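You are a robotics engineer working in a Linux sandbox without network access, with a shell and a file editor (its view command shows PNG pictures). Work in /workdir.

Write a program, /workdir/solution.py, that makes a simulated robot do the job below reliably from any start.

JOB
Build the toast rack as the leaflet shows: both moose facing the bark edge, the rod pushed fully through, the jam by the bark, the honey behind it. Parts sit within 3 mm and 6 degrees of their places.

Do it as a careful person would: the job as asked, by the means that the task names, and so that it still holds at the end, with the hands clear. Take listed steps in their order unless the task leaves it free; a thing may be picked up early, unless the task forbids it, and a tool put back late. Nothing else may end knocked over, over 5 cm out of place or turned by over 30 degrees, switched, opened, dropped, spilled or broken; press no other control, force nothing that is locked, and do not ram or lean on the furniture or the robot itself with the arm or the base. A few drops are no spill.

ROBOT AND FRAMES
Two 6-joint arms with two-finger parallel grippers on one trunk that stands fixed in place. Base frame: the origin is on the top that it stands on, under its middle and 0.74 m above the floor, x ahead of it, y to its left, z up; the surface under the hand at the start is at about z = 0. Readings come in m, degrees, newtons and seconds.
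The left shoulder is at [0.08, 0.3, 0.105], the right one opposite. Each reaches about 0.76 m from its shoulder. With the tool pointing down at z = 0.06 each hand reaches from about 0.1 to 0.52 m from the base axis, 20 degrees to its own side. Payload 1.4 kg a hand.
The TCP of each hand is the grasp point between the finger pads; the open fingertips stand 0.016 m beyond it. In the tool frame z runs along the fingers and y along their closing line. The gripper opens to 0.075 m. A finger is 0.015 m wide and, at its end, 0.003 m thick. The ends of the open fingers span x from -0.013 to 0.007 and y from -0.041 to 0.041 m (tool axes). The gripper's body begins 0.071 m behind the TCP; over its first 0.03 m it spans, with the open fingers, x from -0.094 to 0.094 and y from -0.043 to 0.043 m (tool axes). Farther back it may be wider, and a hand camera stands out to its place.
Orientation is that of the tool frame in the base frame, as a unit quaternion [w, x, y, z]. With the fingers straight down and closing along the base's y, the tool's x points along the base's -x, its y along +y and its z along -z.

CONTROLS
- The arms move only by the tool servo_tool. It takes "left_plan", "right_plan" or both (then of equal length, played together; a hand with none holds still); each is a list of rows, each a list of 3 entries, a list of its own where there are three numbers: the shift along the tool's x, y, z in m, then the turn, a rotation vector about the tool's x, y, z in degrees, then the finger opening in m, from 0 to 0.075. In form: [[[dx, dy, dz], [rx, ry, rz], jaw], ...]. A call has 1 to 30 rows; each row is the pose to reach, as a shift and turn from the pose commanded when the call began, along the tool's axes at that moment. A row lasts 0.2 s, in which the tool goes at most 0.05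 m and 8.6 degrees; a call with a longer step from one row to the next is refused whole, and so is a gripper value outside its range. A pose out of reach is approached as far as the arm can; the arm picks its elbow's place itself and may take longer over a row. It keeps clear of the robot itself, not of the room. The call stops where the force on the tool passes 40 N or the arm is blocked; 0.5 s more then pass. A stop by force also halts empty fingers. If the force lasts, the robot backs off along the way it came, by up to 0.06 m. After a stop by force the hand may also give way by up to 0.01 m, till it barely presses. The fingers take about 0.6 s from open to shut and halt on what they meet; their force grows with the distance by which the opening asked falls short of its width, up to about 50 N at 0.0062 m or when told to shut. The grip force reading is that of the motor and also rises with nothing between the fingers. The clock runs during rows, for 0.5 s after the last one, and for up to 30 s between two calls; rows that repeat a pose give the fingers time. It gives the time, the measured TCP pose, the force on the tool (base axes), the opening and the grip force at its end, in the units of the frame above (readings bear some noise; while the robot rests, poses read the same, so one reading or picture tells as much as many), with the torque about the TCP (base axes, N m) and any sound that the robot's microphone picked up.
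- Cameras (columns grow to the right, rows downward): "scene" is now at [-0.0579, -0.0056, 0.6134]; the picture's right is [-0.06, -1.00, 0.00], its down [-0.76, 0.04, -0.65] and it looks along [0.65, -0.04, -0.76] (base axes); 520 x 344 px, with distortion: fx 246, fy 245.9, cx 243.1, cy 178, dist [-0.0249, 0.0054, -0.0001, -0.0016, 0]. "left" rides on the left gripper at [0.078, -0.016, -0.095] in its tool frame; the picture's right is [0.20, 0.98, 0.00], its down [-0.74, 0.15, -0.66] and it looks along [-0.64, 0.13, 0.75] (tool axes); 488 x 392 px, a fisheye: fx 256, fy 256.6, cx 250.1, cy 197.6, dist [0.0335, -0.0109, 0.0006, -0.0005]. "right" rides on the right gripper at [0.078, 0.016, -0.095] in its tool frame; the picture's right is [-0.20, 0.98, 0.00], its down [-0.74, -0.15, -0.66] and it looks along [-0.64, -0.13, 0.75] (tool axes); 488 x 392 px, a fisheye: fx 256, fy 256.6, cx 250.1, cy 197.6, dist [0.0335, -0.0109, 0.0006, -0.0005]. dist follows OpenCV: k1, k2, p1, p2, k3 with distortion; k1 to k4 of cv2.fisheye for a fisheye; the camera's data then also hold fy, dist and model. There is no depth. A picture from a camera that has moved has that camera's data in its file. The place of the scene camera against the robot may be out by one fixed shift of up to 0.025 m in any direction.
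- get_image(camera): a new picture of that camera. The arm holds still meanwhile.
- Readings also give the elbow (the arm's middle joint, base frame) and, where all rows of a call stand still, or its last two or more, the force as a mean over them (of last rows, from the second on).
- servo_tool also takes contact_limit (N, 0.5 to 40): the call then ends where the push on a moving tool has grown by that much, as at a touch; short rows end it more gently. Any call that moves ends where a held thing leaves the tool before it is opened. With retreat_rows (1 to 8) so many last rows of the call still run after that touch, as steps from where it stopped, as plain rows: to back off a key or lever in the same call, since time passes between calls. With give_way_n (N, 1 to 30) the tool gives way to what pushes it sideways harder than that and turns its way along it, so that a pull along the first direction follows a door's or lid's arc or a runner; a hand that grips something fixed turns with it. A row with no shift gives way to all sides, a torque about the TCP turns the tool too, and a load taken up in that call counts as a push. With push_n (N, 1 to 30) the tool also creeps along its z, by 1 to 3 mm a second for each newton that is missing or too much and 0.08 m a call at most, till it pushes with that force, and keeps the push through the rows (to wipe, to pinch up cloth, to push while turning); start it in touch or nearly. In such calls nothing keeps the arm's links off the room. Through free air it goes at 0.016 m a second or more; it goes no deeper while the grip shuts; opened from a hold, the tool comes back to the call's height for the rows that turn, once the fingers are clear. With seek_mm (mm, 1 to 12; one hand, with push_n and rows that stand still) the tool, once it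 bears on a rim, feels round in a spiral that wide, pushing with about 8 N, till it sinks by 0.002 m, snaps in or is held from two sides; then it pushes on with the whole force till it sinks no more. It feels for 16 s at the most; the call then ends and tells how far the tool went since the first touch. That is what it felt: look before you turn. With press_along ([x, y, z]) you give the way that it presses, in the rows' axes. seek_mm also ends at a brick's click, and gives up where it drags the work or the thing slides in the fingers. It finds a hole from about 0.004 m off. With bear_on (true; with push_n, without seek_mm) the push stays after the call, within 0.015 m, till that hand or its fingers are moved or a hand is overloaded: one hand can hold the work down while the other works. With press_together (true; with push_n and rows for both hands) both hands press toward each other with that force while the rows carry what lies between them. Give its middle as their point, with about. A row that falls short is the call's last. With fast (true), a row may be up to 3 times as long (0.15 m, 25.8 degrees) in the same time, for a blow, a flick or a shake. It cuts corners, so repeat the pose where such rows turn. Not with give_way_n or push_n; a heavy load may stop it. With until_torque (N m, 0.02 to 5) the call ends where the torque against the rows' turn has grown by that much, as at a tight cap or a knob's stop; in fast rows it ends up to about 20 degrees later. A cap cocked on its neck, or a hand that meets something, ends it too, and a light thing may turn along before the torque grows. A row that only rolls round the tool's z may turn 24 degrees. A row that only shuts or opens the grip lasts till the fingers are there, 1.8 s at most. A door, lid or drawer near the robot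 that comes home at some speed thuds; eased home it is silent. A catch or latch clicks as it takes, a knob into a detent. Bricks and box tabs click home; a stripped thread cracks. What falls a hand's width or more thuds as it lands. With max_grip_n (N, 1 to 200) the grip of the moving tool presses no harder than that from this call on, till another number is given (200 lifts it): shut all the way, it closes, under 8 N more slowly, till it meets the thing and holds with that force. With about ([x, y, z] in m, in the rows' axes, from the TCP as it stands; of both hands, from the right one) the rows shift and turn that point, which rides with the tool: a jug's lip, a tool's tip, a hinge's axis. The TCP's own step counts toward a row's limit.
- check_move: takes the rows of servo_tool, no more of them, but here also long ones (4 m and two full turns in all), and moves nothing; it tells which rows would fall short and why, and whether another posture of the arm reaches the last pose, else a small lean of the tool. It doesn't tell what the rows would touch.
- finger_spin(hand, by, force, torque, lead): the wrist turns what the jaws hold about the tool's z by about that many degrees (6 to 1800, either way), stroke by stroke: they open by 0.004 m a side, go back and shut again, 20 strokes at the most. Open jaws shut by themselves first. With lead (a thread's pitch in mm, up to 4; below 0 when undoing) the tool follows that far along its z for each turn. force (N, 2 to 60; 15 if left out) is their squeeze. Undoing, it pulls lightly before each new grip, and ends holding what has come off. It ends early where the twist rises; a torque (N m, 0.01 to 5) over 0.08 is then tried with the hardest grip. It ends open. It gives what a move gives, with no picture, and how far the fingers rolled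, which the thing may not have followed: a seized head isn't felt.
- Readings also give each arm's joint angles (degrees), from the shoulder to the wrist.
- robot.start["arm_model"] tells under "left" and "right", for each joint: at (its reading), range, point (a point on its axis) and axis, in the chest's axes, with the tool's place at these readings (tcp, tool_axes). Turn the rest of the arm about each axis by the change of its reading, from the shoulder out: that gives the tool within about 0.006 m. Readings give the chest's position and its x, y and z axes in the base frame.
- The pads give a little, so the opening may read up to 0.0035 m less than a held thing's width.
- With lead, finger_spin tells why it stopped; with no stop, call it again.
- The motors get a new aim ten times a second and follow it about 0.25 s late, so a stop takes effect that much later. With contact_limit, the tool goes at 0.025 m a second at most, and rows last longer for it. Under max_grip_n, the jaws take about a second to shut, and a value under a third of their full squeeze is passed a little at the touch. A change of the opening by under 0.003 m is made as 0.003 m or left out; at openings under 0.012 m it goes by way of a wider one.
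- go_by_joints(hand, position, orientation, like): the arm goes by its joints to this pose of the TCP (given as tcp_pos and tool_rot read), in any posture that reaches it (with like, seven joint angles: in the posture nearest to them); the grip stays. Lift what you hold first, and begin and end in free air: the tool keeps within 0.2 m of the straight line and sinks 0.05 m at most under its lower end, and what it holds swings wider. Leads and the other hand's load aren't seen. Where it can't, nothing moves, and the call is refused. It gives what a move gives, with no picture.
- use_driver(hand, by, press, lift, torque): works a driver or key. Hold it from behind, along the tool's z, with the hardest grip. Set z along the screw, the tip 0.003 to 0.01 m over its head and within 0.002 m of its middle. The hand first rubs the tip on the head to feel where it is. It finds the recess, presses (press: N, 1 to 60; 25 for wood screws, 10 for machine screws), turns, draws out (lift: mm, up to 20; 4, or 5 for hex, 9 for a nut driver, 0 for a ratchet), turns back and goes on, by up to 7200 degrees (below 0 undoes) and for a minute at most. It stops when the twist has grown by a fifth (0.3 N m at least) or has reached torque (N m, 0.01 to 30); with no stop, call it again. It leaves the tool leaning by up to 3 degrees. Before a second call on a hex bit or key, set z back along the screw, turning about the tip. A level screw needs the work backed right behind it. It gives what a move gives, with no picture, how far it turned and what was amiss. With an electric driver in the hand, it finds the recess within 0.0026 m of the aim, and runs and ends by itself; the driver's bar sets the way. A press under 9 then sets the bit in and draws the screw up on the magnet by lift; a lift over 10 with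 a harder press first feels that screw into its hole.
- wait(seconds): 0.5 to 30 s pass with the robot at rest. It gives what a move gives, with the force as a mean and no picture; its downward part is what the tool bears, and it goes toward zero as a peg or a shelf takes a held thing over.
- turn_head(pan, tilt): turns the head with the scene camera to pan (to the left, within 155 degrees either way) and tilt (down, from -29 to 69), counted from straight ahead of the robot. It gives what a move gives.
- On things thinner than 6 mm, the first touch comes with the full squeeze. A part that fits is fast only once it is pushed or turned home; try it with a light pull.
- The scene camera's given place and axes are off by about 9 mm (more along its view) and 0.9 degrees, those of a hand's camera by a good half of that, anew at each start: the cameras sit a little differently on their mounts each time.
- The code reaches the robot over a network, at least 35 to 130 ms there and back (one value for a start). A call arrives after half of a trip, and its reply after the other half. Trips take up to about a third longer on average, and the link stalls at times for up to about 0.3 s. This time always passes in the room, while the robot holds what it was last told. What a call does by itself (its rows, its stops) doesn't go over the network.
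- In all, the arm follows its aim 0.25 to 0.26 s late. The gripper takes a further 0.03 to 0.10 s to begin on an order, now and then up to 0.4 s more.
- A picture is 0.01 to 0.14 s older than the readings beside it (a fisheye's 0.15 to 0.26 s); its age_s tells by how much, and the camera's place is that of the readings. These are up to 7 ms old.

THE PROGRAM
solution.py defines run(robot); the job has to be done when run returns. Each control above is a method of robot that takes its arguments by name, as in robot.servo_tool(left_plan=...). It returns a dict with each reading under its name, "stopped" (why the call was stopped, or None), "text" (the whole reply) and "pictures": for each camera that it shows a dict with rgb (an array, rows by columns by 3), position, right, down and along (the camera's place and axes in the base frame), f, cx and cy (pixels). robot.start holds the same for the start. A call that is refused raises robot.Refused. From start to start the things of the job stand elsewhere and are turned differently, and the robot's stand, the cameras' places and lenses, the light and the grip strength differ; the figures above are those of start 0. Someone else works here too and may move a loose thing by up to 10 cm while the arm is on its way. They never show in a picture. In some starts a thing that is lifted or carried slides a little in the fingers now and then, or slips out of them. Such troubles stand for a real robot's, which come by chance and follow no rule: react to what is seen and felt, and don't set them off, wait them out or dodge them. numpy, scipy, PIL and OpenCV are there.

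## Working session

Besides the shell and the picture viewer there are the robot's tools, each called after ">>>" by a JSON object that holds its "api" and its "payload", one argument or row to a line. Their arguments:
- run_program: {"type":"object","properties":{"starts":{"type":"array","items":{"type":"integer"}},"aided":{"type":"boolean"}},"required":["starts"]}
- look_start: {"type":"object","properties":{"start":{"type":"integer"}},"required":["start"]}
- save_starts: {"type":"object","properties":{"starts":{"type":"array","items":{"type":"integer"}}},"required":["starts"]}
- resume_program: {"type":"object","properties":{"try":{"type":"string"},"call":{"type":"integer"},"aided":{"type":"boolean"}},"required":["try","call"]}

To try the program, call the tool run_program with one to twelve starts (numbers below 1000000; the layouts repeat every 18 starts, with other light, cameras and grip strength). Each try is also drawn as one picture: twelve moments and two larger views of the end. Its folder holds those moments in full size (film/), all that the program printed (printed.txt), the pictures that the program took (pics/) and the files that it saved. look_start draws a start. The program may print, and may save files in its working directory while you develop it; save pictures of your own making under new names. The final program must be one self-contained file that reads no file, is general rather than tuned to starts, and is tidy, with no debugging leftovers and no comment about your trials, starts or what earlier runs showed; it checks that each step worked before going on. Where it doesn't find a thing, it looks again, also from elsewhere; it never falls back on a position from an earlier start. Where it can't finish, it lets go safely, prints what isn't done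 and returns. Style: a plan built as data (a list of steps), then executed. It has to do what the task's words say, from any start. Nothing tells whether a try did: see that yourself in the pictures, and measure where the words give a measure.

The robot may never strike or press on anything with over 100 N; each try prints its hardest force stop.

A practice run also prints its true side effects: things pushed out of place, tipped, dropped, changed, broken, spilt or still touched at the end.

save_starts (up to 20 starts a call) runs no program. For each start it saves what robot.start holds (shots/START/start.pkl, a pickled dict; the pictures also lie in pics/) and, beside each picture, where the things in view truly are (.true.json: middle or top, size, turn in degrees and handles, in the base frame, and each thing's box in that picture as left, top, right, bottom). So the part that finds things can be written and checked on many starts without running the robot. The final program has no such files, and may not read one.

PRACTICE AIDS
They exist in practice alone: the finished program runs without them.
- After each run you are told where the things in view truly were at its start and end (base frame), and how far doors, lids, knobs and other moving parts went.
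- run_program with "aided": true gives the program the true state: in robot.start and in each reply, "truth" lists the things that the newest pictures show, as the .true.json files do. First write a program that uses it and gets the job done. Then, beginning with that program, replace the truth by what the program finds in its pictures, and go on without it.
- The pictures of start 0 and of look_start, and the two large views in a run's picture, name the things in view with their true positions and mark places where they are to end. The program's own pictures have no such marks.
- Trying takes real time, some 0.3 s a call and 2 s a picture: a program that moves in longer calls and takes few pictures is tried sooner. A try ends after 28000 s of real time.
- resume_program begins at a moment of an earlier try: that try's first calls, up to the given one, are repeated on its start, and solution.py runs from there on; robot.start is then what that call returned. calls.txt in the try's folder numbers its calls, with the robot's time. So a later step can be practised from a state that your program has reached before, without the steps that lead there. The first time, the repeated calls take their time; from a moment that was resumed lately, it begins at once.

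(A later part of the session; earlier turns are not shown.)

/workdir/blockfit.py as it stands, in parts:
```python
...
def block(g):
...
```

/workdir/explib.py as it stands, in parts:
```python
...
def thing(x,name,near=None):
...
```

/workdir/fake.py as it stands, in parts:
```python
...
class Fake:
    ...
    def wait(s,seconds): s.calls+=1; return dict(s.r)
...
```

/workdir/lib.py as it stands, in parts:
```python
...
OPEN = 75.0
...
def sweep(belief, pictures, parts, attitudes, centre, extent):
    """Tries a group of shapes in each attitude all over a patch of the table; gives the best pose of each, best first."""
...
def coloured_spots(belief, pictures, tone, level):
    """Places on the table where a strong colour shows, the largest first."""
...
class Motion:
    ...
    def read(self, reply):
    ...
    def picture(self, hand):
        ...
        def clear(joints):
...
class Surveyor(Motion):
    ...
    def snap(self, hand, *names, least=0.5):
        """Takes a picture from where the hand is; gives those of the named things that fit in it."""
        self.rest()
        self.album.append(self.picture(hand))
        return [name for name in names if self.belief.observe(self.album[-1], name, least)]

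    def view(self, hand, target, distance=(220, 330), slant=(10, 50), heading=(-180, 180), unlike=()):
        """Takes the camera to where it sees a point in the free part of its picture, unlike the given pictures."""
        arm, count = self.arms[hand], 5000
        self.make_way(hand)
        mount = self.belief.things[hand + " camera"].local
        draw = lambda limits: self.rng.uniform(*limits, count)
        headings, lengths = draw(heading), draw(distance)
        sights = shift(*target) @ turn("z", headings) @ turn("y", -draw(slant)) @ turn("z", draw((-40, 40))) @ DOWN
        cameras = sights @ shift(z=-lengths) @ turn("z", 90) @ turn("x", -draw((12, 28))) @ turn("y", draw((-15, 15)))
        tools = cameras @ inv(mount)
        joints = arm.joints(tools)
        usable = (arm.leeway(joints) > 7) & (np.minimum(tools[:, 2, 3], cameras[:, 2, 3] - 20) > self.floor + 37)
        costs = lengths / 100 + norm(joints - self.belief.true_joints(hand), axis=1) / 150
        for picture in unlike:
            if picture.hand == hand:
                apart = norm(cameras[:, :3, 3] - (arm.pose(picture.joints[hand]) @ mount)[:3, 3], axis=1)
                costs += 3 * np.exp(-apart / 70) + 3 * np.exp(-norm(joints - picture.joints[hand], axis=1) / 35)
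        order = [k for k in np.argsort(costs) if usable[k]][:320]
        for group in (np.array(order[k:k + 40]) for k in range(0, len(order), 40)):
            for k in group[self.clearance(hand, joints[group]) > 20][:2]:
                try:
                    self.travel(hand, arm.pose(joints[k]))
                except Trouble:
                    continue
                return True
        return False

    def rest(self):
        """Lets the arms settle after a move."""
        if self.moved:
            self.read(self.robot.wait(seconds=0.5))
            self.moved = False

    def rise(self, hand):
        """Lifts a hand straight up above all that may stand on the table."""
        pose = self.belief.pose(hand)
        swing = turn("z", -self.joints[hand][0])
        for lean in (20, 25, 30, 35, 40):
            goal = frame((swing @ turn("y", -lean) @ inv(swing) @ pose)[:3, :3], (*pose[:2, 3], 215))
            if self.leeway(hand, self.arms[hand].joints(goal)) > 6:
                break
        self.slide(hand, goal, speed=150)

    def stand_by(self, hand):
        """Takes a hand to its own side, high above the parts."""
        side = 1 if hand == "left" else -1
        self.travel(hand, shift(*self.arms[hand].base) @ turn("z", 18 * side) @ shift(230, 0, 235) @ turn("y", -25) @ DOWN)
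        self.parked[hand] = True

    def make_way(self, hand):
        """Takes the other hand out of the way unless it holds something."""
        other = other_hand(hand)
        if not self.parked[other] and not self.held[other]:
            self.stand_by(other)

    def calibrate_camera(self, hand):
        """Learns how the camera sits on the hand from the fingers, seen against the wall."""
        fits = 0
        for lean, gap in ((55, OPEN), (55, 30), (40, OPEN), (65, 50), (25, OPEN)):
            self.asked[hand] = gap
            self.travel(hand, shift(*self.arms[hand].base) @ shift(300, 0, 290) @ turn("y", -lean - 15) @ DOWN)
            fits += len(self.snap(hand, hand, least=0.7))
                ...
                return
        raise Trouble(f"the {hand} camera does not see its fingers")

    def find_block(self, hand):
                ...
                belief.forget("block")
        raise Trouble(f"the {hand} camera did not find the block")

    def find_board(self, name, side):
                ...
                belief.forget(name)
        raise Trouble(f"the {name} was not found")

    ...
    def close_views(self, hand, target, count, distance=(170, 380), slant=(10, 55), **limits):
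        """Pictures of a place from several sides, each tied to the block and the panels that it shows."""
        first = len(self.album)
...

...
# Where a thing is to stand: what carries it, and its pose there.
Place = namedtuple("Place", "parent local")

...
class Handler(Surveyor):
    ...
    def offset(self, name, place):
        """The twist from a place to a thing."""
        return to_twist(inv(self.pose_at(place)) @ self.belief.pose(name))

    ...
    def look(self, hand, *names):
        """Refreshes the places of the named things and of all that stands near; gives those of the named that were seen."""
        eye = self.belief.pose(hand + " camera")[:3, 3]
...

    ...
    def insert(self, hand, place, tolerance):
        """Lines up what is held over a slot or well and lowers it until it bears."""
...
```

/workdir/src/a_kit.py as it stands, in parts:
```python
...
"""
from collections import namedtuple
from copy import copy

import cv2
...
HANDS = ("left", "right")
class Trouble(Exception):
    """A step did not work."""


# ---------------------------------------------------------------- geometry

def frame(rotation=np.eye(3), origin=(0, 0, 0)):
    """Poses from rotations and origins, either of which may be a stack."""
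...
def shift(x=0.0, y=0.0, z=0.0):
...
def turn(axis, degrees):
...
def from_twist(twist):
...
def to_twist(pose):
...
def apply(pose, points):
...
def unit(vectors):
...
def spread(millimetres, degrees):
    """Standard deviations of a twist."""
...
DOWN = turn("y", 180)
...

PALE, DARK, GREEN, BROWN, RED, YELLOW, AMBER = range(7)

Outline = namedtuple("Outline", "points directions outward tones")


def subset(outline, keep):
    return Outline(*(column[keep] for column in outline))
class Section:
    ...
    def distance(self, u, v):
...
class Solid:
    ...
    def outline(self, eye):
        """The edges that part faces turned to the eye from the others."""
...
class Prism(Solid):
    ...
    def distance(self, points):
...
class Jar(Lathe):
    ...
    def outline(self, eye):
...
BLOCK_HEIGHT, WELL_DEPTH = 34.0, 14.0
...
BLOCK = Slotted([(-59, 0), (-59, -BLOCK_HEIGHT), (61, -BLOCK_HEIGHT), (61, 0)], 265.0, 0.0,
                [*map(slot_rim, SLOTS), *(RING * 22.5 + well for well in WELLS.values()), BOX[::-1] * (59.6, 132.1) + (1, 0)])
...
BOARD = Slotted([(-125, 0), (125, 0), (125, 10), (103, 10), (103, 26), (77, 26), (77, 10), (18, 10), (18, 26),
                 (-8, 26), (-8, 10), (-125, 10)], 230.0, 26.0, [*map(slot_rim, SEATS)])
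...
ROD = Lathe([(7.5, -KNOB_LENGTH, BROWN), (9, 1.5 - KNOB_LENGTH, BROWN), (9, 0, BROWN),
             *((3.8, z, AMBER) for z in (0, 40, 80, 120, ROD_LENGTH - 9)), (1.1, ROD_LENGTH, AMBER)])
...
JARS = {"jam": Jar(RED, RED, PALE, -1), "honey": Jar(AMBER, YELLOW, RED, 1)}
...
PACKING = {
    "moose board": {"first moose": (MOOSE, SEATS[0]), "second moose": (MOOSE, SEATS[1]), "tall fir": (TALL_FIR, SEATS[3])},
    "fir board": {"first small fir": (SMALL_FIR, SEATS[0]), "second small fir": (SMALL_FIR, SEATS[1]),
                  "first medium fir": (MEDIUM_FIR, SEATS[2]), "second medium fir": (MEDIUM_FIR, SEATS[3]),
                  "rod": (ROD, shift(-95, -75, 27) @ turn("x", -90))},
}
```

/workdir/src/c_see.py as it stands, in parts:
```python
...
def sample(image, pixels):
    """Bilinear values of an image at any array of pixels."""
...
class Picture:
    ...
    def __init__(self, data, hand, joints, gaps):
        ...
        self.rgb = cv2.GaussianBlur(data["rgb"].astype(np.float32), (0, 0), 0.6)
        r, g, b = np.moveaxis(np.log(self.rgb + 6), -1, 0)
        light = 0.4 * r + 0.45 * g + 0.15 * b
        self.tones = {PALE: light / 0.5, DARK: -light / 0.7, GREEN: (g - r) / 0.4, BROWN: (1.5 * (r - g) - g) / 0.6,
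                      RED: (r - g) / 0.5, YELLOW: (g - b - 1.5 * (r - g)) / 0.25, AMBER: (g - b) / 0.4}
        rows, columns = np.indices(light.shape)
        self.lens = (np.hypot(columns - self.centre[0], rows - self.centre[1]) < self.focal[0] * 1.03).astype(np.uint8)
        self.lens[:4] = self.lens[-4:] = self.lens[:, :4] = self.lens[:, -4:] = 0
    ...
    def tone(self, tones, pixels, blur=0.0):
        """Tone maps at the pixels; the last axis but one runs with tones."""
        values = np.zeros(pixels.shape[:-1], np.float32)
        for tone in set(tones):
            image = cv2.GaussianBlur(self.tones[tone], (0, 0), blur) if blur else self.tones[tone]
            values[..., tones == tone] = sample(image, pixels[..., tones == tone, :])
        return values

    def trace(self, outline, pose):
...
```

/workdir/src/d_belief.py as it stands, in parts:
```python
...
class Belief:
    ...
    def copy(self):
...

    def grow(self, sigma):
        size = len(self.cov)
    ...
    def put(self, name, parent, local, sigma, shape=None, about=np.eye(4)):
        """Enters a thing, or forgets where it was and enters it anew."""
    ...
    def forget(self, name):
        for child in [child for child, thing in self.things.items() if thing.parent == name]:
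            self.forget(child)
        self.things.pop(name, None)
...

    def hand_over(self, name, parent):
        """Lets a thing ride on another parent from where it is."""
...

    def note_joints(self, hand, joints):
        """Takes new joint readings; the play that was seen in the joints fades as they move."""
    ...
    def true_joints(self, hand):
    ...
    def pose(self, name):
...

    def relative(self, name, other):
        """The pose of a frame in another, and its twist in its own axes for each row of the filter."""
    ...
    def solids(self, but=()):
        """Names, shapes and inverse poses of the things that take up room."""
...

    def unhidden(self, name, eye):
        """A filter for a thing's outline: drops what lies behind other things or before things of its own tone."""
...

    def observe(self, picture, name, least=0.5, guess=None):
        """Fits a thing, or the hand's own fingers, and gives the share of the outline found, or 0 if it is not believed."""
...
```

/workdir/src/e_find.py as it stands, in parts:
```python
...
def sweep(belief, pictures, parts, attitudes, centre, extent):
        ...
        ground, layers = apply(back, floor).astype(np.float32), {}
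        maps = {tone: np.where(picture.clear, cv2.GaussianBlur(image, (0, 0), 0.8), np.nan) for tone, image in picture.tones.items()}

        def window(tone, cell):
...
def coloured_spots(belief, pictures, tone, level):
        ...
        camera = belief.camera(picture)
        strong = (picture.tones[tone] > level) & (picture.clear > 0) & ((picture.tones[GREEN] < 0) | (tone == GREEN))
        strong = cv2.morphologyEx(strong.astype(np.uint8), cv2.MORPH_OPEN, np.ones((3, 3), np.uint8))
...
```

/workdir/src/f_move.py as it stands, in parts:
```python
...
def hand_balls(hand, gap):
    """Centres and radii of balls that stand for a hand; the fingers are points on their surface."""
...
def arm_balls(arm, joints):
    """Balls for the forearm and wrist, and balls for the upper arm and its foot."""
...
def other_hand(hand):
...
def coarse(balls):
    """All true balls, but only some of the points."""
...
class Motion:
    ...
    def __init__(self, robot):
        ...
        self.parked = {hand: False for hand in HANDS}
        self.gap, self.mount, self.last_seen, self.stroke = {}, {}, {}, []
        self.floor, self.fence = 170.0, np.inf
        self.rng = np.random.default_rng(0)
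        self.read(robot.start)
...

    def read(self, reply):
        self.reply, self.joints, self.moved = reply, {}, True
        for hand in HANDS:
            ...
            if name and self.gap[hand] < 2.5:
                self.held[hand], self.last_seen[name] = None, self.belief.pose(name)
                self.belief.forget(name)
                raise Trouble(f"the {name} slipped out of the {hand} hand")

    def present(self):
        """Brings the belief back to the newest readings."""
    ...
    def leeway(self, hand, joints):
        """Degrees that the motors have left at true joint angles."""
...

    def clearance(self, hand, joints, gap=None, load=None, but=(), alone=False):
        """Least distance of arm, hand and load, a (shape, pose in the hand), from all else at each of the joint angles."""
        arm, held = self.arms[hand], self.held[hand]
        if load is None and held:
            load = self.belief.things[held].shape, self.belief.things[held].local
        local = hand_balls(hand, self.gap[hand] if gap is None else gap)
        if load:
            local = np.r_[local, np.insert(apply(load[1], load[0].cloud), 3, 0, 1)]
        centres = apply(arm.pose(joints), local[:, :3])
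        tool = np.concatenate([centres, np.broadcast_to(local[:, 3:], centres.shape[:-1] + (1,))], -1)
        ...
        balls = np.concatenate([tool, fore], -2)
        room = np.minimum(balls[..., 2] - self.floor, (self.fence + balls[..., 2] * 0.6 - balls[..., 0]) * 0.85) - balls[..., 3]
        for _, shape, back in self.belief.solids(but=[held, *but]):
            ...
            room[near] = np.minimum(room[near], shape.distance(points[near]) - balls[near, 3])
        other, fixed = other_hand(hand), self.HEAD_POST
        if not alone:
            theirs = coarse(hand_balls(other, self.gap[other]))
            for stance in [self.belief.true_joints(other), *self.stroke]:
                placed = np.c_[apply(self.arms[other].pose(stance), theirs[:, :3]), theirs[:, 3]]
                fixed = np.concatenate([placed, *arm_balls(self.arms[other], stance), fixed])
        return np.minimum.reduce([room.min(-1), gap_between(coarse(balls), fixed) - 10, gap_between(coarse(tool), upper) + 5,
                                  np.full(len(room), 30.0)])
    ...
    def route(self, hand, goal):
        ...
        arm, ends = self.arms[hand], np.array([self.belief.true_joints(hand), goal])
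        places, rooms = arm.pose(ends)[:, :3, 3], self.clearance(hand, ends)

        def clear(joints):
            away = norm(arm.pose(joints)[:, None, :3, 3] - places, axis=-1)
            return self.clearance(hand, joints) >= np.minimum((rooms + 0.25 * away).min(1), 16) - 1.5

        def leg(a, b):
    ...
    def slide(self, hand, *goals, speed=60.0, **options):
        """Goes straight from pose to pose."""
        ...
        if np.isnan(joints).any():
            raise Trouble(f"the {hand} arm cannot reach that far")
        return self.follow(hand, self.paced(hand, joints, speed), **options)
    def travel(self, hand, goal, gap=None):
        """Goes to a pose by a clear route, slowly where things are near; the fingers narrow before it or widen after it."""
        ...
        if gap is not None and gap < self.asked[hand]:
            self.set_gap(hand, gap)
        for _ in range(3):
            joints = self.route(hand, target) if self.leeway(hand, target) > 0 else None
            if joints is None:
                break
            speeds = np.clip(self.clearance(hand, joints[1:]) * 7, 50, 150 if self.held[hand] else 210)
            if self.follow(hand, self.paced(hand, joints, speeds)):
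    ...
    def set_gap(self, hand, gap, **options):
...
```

```bash
cd /workdir && cp -r src src_old && python - <<'EOF'
import re
def sub(path, old, new, count=1):
    s=open(path).read(); assert s.count(old)>=1,(path,old); open(path,'w').write(s.replace(old,new) if count==0 else s.replace(old,new,count))
A='src/a_kit.py'
sub(A,'from collections import namedtuple','from collections import deque, namedtuple')
sub(A,'''PALE, DARK, GREEN, BROWN, RED, YELLOW, AMBER = range(7)
''','''PALE, DARK, GREEN, BROWN, RED, YELLOW, AMBER = range(7)

# Each tone as a mix of the logarithms of red, green and blue; it is about 1 higher on a thing than around it.
TONES = np.float32([(0.8, 0.9, 0.3), (-0.571, -0.643, -0.214), (-2.5, 2.5, 0), (2.5, -4.167, 0), (2, -2, 0), (-6, 10, -4),
                    (0, 2.5, -2.5)])
''')
C='src/c_see.py'
sub(C,'''        r, g, b = np.moveaxis(np.log(self.rgb + 6), -1, 0)
        light = 0.4 * r + 0.45 * g + 0.15 * b
        self.tones = {PALE: light / 0.5, DARK: -light / 0.7, GREEN: (g - r) / 0.4, BROWN: (1.5 * (r - g) - g) / 0.6,
                      RED: (r - g) / 0.5, YELLOW: (g - b - 1.5 * (r - g)) / 0.25, AMBER: (g - b) / 0.4}
        rows, columns = np.indices(light.shape)
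''','''        self.logs = np.log(self.rgb + 6)
        rows, columns = np.indices(self.rgb.shape[:2])
''')
sub(C,'''        """Tone maps at the pixels; the last axis but one runs with tones."""
        values = np.zeros(pixels.shape[:-1], np.float32)
        for tone in set(tones):
            image = cv2.GaussianBlur(self.tones[tone], (0, 0), blur) if blur else self.tones[tone]
            values[..., tones == tone] = sample(image, pixels[..., tones == tone, :])
        return values
''','''        """How strong tones are at the pixels; the last axis but one runs with tones."""
        logs = cv2.GaussianBlur(self.logs, (0, 0), blur) if blur else self.logs
        return np.einsum("...nc,nc->...n", sample(logs, pixels), TONES[tones])
''')
D='src/d_belief.py'
s=open(D).read()
a=s.index('    def unhidden('); b=s.index('    def observe(')
s=s[:a]+'''    def sight(self, eye, rays, tones, but=()):
        """For each ray: how far it goes before it meets a thing, and whether any thing on it has one of the tones."""
        depths, alike = np.full(len(rays), 2000.0), np.zeros(len(rays), bool)
        for _, shape, back in self.solids(but):
            start, ways = apply(back, [eye])[0], rays @ back[:3, :3].T
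            nearest = ways @ (shape.middle - start)
            near = np.flatnonzero(norm(start + ways * nearest[:, None] - shape.middle, axis=1) < shape.radius + 3)
            steps = nearest[near, None] + np.arange(-shape.radius, shape.radius, 4.0)
            hits = (steps > 0) & (shape.distance(start + ways[near, None] * steps[..., None]) < (0 if PALE in shape.tones else 2))
            depths[near] = np.minimum(depths[near], np.where(hits, steps, 2000).min(1))
            alike[near] |= hits.any(1) & bool(shape.tones & tones - {PALE})
        return depths, alike

    def unhidden(self, name, eye):
        """A filter for a thing's outline: drops what lies behind other things or before things of its own tone."""
        def visible(outline, twist):
            ways = apply(self.pose(name) @ from_twist(twist), outline.points) - eye
            depths, alike = self.sight(eye, unit(ways), self.things[name].shape.tones, but=[name])
            return subset(outline, (depths > norm(ways, axis=1) + 1) & ~alike)
        return visible

'''+s[b:]
open(D,'w').write(s)
E='src/e_find.py'
sub(E,'''        maps = {tone: np.where(picture.clear, cv2.GaussianBlur(image, (0, 0), 0.8), np.nan) for tone, image in picture.tones.items()}
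''','''        logs = np.where(picture.clear[..., None], cv2.GaussianBlur(picture.logs, (0, 0), 0.8), np.nan)
        maps = [logs @ mix for mix in TONES]
''')
sub(E,'''(picture.tones[tone] > level) & (picture.clear > 0) & ((picture.tones[GREEN] < 0) | (tone == GREEN))''','''(picture.logs @ TONES[tone] > level) & (picture.clear > 0) & ((picture.logs @ TONES[GREEN] < 0) | (tone == GREEN))''')
EOF
python - <<'EOF'
import numpy as np
# check the tone mixes against the old formulas
r,g,b=np.eye(3); light=.4*r+.45*g+.15*b
for t in [light/.5,-light/.7,(g-r)/.4,(1.5*(r-g)-g)/.6,(r-g)/.5,(g-b-1.5*(r-g))/.25,(g-b)/.4]: print(np.round(t,3))
EOF
cat t7.py | head -30
```

```text
[0.8 0.9 0.3]
[-0.571 -0.643 -0.214]
[-2.5  2.5  0. ]
[ 2.5   -4.167  0.   ]
[ 2. -2.  0.]
[-6. 10. -4.]
[ 0.   2.5 -2.5]
from fake import *
import lib
lib.note=lambda *a:None
Belief.observe=lambda s,*a,**k:1.0
ro=Motion.route
def route(s,h,g):
    r=ro(s,h,g)
    if r is None:
        e=np.array([s.belief.true_joints(h),g]); print('FAIL',h,e,s.clearance(h,e),s.leeway(h,e),s.arms[h].pose(e)[:,:3,3],s.gap[h],s.asked[h],s.held)
    return r
Motion.route=route
exec(open('t6.py').read().split("Belief.observe=lambda s,*a,**k:1.0")[1])
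```

```bash
cd /workdir && python - <<'EOF'
def sub(path, old, new):
    s=open(path).read(); assert s.count(old)==1,(path,old,s.count(old)); open(path,'w').write(s.replace(old,new))
A='src/a_kit.py'
sub(A,'''                  "rod": (ROD, shift(-95, -75, 27) @ turn("x", -90))},
}
''','''                  "rod": (ROD, shift(-95, -75, 27) @ turn("x", -90))},
}
PARTS = {name: shape for packing in PACKING.values() for name, (shape, _) in packing.items()} | JARS
''')
F='src/f_move.py'
sub(F,'''        self.gap, self.mount, self.last_seen, self.stroke = {}, {}, {}, []
        self.floor, self.fence = 170.0, np.inf
''','''        self.gap, self.mount, self.last_seen, self.stroke = {}, {}, {}, []
        self.missing, self.fence = {"block", *PACKING, *JARS}, np.inf
''')
sub(F,'''    def read(self, reply):
''','''    @property
    def floor(self):
        """The height that the hands stay above while the places of some things are not known."""
        return max((90.0 if name in PARTS else 170.0 for name in self.missing), default=0.0)

    def lose(self, name):
        self.missing.add(name)
        self.last_seen[name] = self.belief.middle(name)
        self.belief.forget(name)

    def read(self, reply):
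''')
sub(F,'''                self.held[hand], self.last_seen[name] = None, self.belief.pose(name)
                self.belief.forget(name)
                raise''','''                self.held[hand] = None
                if self.belief.things[name].parent == hand:
                    self.lose(name)
                raise''')
sub(F,'''    def clearance(self, hand, joints, gap=None, load=None, but=(), alone=False):
        """Least distance of arm, hand and load, a (shape, pose in the hand), from all else at each of the joint angles."""
        arm, held = self.arms[hand], self.held[hand]
        if load is None and held:
            load = self.belief.things[held].shape, self.belief.things[held].local
        local = hand_balls(hand, self.gap[hand] if gap is None else gap)
        if load:
            local = np.r_[local, np.insert(apply(load[1], load[0].cloud), 3, 0, 1)]
''','''    def clearance(self, hand, joints, gap=None, but=(), stances=None, floor=0.0):
        """Least distance of arm, hand and load from all else at each of the joint angles; stances are the other arm's."""
        arm, held, other = self.arms[hand], self.held[hand], other_hand(hand)
        local = hand_balls(hand, self.gap[hand] if gap is None else gap)
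        if held and held not in but:
            load = self.belief.things[held]
            local = np.r_[local, np.insert(apply(load.local, load.shape.cloud), 3, 0, 1)]
''')
sub(F,'''balls[..., 2] - self.floor, (self.fence''','''balls[..., 2] - floor, (self.fence''')
sub(F,'''        other, fixed = other_hand(hand), self.HEAD_POST
        if not alone:
            theirs = coarse(hand_balls(other, self.gap[other]))
            for stance in [self.belief.true_joints(other), *self.stroke]:
                placed = np.c_[apply(self.arms[other].pose(stance), theirs[:, :3]), theirs[:, 3]]
                fixed = np.concatenate([placed, *arm_balls(self.arms[other], stance), fixed])
''','''        fixed, theirs = self.HEAD_POST, coarse(hand_balls(other, self.gap[other]))
        for stance in [self.belief.true_joints(other), *self.stroke] if stances is None else stances:
            placed = np.c_[apply(self.arms[other].pose(stance), theirs[:, :3]), theirs[:, 3]]
            fixed = np.concatenate([placed, *arm_balls(self.arms[other], stance), fixed])
''')
sub(F,'''        places, rooms = arm.pose(ends)[:, :3, 3], self.clearance(hand, ends)

        def clear(joints):
            away = norm(arm.pose(joints)[:, None, :3, 3] - places, axis=-1)
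            return self.clearance(hand, joints) >= np.minimum((rooms + 0.25 * away).min(1), 16) - 1.5
''','''        places, rooms = arm.pose(ends)[:, :3, 3], {floor: self.clearance(hand, ends, floor=floor) for floor in (0.0, self.floor)}

        def clear(joints):
            away = norm(arm.pose(joints)[:, None, :3, 3] - places, axis=-1)
            return np.all([self.clearance(hand, joints, floor=floor) >= np.minimum((room + 0.25 * away).min(1), 16) - 1.5
                           for floor, room in rooms.items()], 0)
''')
sub(F,'''                    self.set_gap(hand, gap)
                return
        raise Trouble(f"the {hand} hand found no clear way")
''','''                    self.set_gap(hand, gap)
                return
            if self.reply["stopped"]:
                break
        raise Trouble(f"the {hand} hand found no clear way")
''')
D='src/d_belief.py'
sub(D,'''    def relative(self, name, other):''','''    def middle(self, name):
        return apply(self.pose(name), [self.things[name].shape.middle])[0]

    def children(self, name):
        return [child for child, thing in self.things.items() if thing.parent == name]

    def relative(self, name, other):''')
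sub(D,'''        for child in [child for child, thing in self.things.items() if thing.parent == name]:
''','''        for child in self.children(name):
''')
s=open(D).read(); a=s.index('    def hand_over('); b=s.index('    def note_joints('); open(D,'w').write(s[:a]+s[b:])
EOF
cat > src/g_look.py <<'EOF'


# ---------------------------------------------------------------- looking

def yaw_of(pose):
    return np.degrees(np.arctan2(pose[1, 0], pose[0, 0]))


class Looker(Motion):
    """Chooses viewpoints and takes pictures."""

    def __init__(self, robot):
        super().__init__(robot)
        self.album = deque(maxlen=20)

    def rest(self):
        """Lets the arms settle after a move."""
        if self.moved:
            self.read(self.robot.wait(seconds=0.5))
            self.moved = False

    def snap(self, hand, *names, least=0.5):
        """Takes a picture from where the hand is; gives those of the named things that fit in it."""
        self.rest()
        if not self.missing:
            self.album.clear()
        self.album.append(self.picture(hand))
        return [name for name in names if self.belief.observe(self.album[-1], name, least)]

    def landmarks(self):
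        return [name for name, thing in self.belief.things.items() if isinstance(thing.shape, Prism)
                and thing.shape is not BOARD and thing.parent not in HANDS and name not in self.missing]

    def look(self, hand, *names):
        """Refreshes the places of the named things and of all that stands near; gives those of the named that were seen."""
        eye = self.belief.pose(hand + " camera")[:3, 3]
        near = [name for name in self.landmarks() if name not in names and norm(self.belief.pose(name)[:3, 3] - eye) < 300]
        seen = self.snap(hand, *names)
        for name in near:
            self.belief.observe(self.album[-1], name, 0.75)
        return seen

    def view(self, hand, target, distance=(170, 380), slant=(10, 55), heading=(-180, 180), unlike=()):
        """Takes the camera to where it sees a point in the free part of its picture, unlike the given pictures."""
        arm, count = self.arms[hand], 5000
        self.make_way(hand)
        mount = self.belief.things[hand + " camera"].local
        draw = lambda limits: self.rng.uniform(*limits, count)
        headings, lengths = draw(heading), draw(distance)
        sights = shift(*target) @ turn("z", headings) @ turn("y", -draw(slant)) @ turn("z", draw((-40, 40))) @ DOWN
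        cameras = sights @ shift(z=-lengths) @ turn("z", 90) @ turn("x", -draw((12, 28))) @ turn("y", draw((-15, 15)))
        tools = cameras @ inv(mount)
        joints = arm.joints(tools)
        usable = (arm.leeway(joints) > 7) & (np.minimum(tools[:, 2, 3], cameras[:, 2, 3] - 20) > self.floor + 37)
        costs = lengths / 100 + norm(joints - self.belief.true_joints(hand), axis=1) / 150
        for picture in unlike:
            if picture.hand == hand:
                apart = norm(cameras[:, :3, 3] - (arm.pose(picture.joints[hand]) @ mount)[:3, 3], axis=1)
                costs += 3 * np.exp(-apart / 70) + 3 * np.exp(-norm(joints - picture.joints[hand], axis=1) / 35)
        order = np.array([k for k in np.argsort(costs) if usable[k]], int)
        groups = (order[k:k + 40] for k in range(0, len(order), 40))
        roomy = (k for group in groups for k in group[self.clearance(hand, joints[group], floor=self.floor) > 20][:2])
        for k in islice(roomy, 4):
            with suppress(NoWay):
                self.travel(hand, arm.pose(joints[k]))
                return True
        return False

    def views(self, hand, target, count, pictures=None, **limits):
        """Goes to one new view of a place after another; what is taken at each is added to the pictures."""
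        pictures = [] if pictures is None else pictures
        for _ in range(count):
            if self.view(hand, target, unlike=pictures, **limits):
                yield
                pictures.append(self.album[-1])

    def close_views(self, target, count, **limits):
        """Pictures of a place from several sides, each tied to the block and the panels that it shows."""
        hand, pictures = self.free_hand(target), []
        for _ in self.views(hand, target, count, pictures, **limits):
            self.snap(hand, *self.landmarks(), least=0.75)
        return pictures

    def free_hand(self, point):
        return min(HANDS, key=lambda hand: (bool(self.held[hand]), norm(self.arms[hand].base - point)))

    def rise(self, hand):
        """Lifts a hand straight up above all that may stand on the table."""
        pose = self.belief.pose(hand)
        swing = turn("z", -self.joints[hand][0])
        for lean in (20, 25, 30, 35, 40):
            goal = frame((swing @ turn("y", -lean) @ inv(swing) @ pose)[:3, :3], (*pose[:2, 3], 215))
            if self.leeway(hand, self.arms[hand].joints(goal)) > 6:
                break
        self.slide(hand, goal, speed=150)

    def stand_by(self, hand):
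        """Takes a hand to its own side, high above the parts."""
        side = 1 if hand == "left" else -1
        self.travel(hand, shift(*self.arms[hand].base) @ turn("z", 18 * side) @ shift(230, 0, 235) @ turn("y", -25) @ DOWN)
        self.parked[hand] = True

    def make_way(self, hand):
        """Takes the other hand out of the way unless it holds something."""
        other = other_hand(hand)
        if not self.parked[other] and not self.held[other]:
            self.stand_by(other)


# ---------------------------------------------------------------- finding

# Where a thing is to stand: what carries it, and its pose there.
Place = namedtuple("Place", "parent local")


class Finder(Looker):
    """Finds the things of the job, at first and again whenever one is not where it was."""

    def __init__(self, robot):
        super().__init__(robot)
        self.calibrated, self.surveyed = set(), set()

    def pose_at(self, place):
        return self.belief.pose(place.parent) @ place.local

    def offset(self, name, place):
        """The twist from a place to a thing."""
        return to_twist(inv(self.pose_at(place)) @ self.belief.pose(name))

    def prepare(self):
        """Learns how the cameras sit, and the errors of each arm from its views of the block."""
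        for hand in HANDS:
            if hand not in self.calibrated:
                self.rise(hand)
        for hand in HANDS:
            if hand not in self.calibrated:
                self.calibrate_camera(hand)
                self.calibrated.add(hand)
        for hand in HANDS:
            if hand not in self.surveyed:
                self.find_block(hand, moved=False)
                self.surveyed.add(hand)
                self.missing.discard("block")

    def find_parts(self):
        for name in ("block", *PACKING, *PARTS):
            if name in self.missing:
                self.locate(name)

    def locate(self, name):
        """Makes sure of a thing and tells whether it was where believed; if not, finds it and what it stood on anew."""
        self.missing.add(name)
        there = name in self.belief.things and self.confirm(name)
        if not there:
            parent = name in self.belief.things and self.belief.things[name].parent
            if not parent or self.locate(parent) or not self.confirm(name):
                if name == "block":
                    self.find_block(self.free_hand(self.belief.middle(name)), moved=True)
                elif name in PACKING:
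                    self.find_board(name)
                else:
                    self.find_loose(name)
        self.missing.discard(name)
        return there

    def confirm(self, name):
        """Tells whether a thing, or for a board anything on it, shows where it is believed to be."""
        target = self.belief.middle(name)
        hand, names = self.free_hand(target), [name, *self.belief.children(name) * (name in PACKING)]
        return any(self.snap(hand, *names, least=0.65) for _ in self.views(hand, target, 3))

    def calibrate_camera(self, hand):
        """Learns how the camera sits on the hand from the fingers, seen against the wall."""
        fits = 0
        for lean, gap in ((55, OPEN), (55, 30), (40, OPEN), (65, 50), (25, OPEN)):
            self.asked[hand] = gap
            self.travel(hand, shift(*self.arms[hand].base) @ shift(300, 0, 290) @ turn("y", -lean - 15) @ DOWN)
            fits += len(self.snap(hand, hand, least=0.7))
            if fits == 2:
                return
        raise Trouble(f"the {hand} camera does not see its fingers")

    def find_block(self, hand, moved):
        """Finds the block with one hand and fits it in several views; unless it has moved, any shift is the arm's error."""
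        belief, side, pictures = self.belief, 1 if hand == "left" else -1, []
        for attempt, y in enumerate((100, 0, 200, -120, 50, 150)):
            known = "block" in belief.things
            centre = belief.pose("block")[:3, 3] if known else np.array([310, y * side, BLOCK_HEIGHT])
            if not self.view(hand, centre, distance=(260, 400), unlike=pictures):
                continue
            self.snap(hand)
            pictures.append(self.album[-1])
            anew = moved or not known or attempt > 1
            yaws = np.arange(-45, 46, 3) if attempt < 4 else np.arange(-180, 180, 3)
            if known and not anew:
                yaws = yaw_of(belief.pose("block")) + np.arange(-12, 13, 3)
            attitudes = [shift(z=BLOCK_HEIGHT + rise) @ turn("z", yaw) for yaw in yaws for rise in (-18, -9, 0, 9, 18)]
            for _, guess in sweep(belief, pictures[-1:], [(BLOCK, np.eye(4))], attitudes, centre, (130, 210) if anew else 75)[:5]:
                trial = belief.copy()
                if anew:
                    trial.put("block", None, shift(z=BLOCK_HEIGHT - guess[2, 3]) @ guess, spread((60, 60, 0.3), (0.1, 0.1, 20)), BLOCK)
                if trial.observe(pictures[-1], "block", 0.7, guess):
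                    belief.adopt(trial)
                    for _ in self.views(hand, belief.pose("block")[:3, 3], 4, pictures, distance=(200, 400), slant=(5, 55)):
                        self.snap(hand, "block", least=0.65)
                    return
        raise Trouble(f"the {hand} camera did not find the block")

    def find_board(self, name):
        """Finds a parts board by what stands on it; the moose board usually lies to the left of the block."""
        belief, side, packing = self.belief, 1 if name == "moose board" else -1, PACKING[name]
        if name in belief.things:
            packing = {part: (PARTS[part], belief.things[part].local) for part in belief.children(name)}
        parts = list(packing.values()) or [(BOARD, np.eye(4))]
        for offset in (280, 330, 220, -280):
            centre = belief.pose("block")[:3, 3] + (30, offset * side, 10)
            hand, pictures = self.free_hand(centre), []
            for _ in self.views(hand, centre, 3, pictures, distance=(250, 360), slant=(35, 62), heading=(-45, 45)):
                self.snap(hand, "block", least=0.65)
            attitudes = [turn("z", yaw) for yaw in np.arange(-30, 31, 2.5)]
            for _, guess in sweep(belief, pictures, parts, attitudes, centre - (40, 0, 0), (110, 120))[:2]:
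                trial = belief.copy()
                trial.put(name, None, guess, spread((5, 5, 0.3), (0.1, 0.1, 2.5)), BOARD)
                for part, (shape, local) in packing.items():
                    trial.put(part, name, local, spread(2, 1) if shape is ROD else spread((0.4, 0.4, 0.3), (0.7, 0.2, 0.6)), shape)
                seen = {part for picture in pictures for part in packing or [name] if trial.observe(picture, part)}
                if len(seen) >= max(len(packing) - 1, 1):
                    belief.adopt(trial)
                    self.present()
                    self.missing |= packing.keys() - seen
                    if name == "moose board" and np.isinf(self.fence):
                        self.fence = belief.pose(name)[0, 3] + 150
                    return
        raise Trouble(f"the {name} was not found")

    def find_loose(self, name):
        """Looks for a part by its colour: in the pictures at hand, where it was last seen, and all over the table."""
        if name in self.belief.things:
            self.lose(name)
        near = [self.last_seen[name] * (1, 1, 0)] * 2 if name in self.last_seen else [None]
        tried = []
        for place in near + [(x, y, 0) for y in (350, 150, 550, -50, -250, -450) for x in (230, 430)]:
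            pictures = self.album if place is None else self.close_views(place, 2, distance=(250, 420))
            for spot in coloured_spots(self.belief, pictures, PARTS[name])[:4]:
                if all(norm(spot - other) > 30 for other in tried):
                    tried.append(spot)
                    if self.fit_loose(name, self.close_views(spot, 3), spot):
                        return
        raise Trouble(f"the {name} was not found")

    def fit_loose(self, name, pictures, near):
        """Fits a part near a place, whichever way it lies."""
        shape, best = PARTS[name], (0.5, None)
        for guess, sigma, bonus in (jar_guesses if name in JARS else flat_guesses)(self.belief, pictures, shape, near):
            trial = self.belief.copy()
            trial.put(name, None, guess, sigma, shape)
            shares = sorted(trial.observe(picture, name, 0.4) for picture in pictures)[-3:]
            if len(shares) > 1 and shares[-2]:
                best = max(best, (np.mean(shares) + bonus, trial), key=lambda entry: entry[0])
        if best[1]:
            self.belief.adopt(best[1])
        self.present()
        return bool(best[1])
EOF
python - <<'EOF'
def sub(path, old, new):
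    s=open(path).read(); assert s.count(old)==1,(path,old,s.count(old)); open(path,'w').write(s.replace(old,new))
A='/workdir/src/a_kit.py'
sub(A,'from copy import copy\n','from contextlib import suppress\nfrom copy import copy\nfrom itertools import islice\n')
sub(A,'''    """A step did not work."""
''','''    """A step did not work."""


class NoWay(Trouble):
    """A hand cannot get to where it should."""
''')
F='/workdir/src/f_move.py'
sub(F,'''            if self.reply["stopped"]:
                break
        raise Trouble(f"the {hand} hand found no clear way")''','''            if self.reply["stopped"]:
                raise Trouble(f"the {hand} hand met something on its way")
        raise NoWay(f"the {hand} hand found no clear way")''')
sub(F,'raise Trouble(f"the {hand} arm cannot','raise NoWay(f"the {hand} arm cannot')
D='/workdir/src/d_belief.py'
sub(D,'''    def grow(self, sigma):''','''    def adopt(self, twin):
        vars(self).update(vars(twin))

    def grow(self, sigma):''')
EOF
```

```text
(no output)
```

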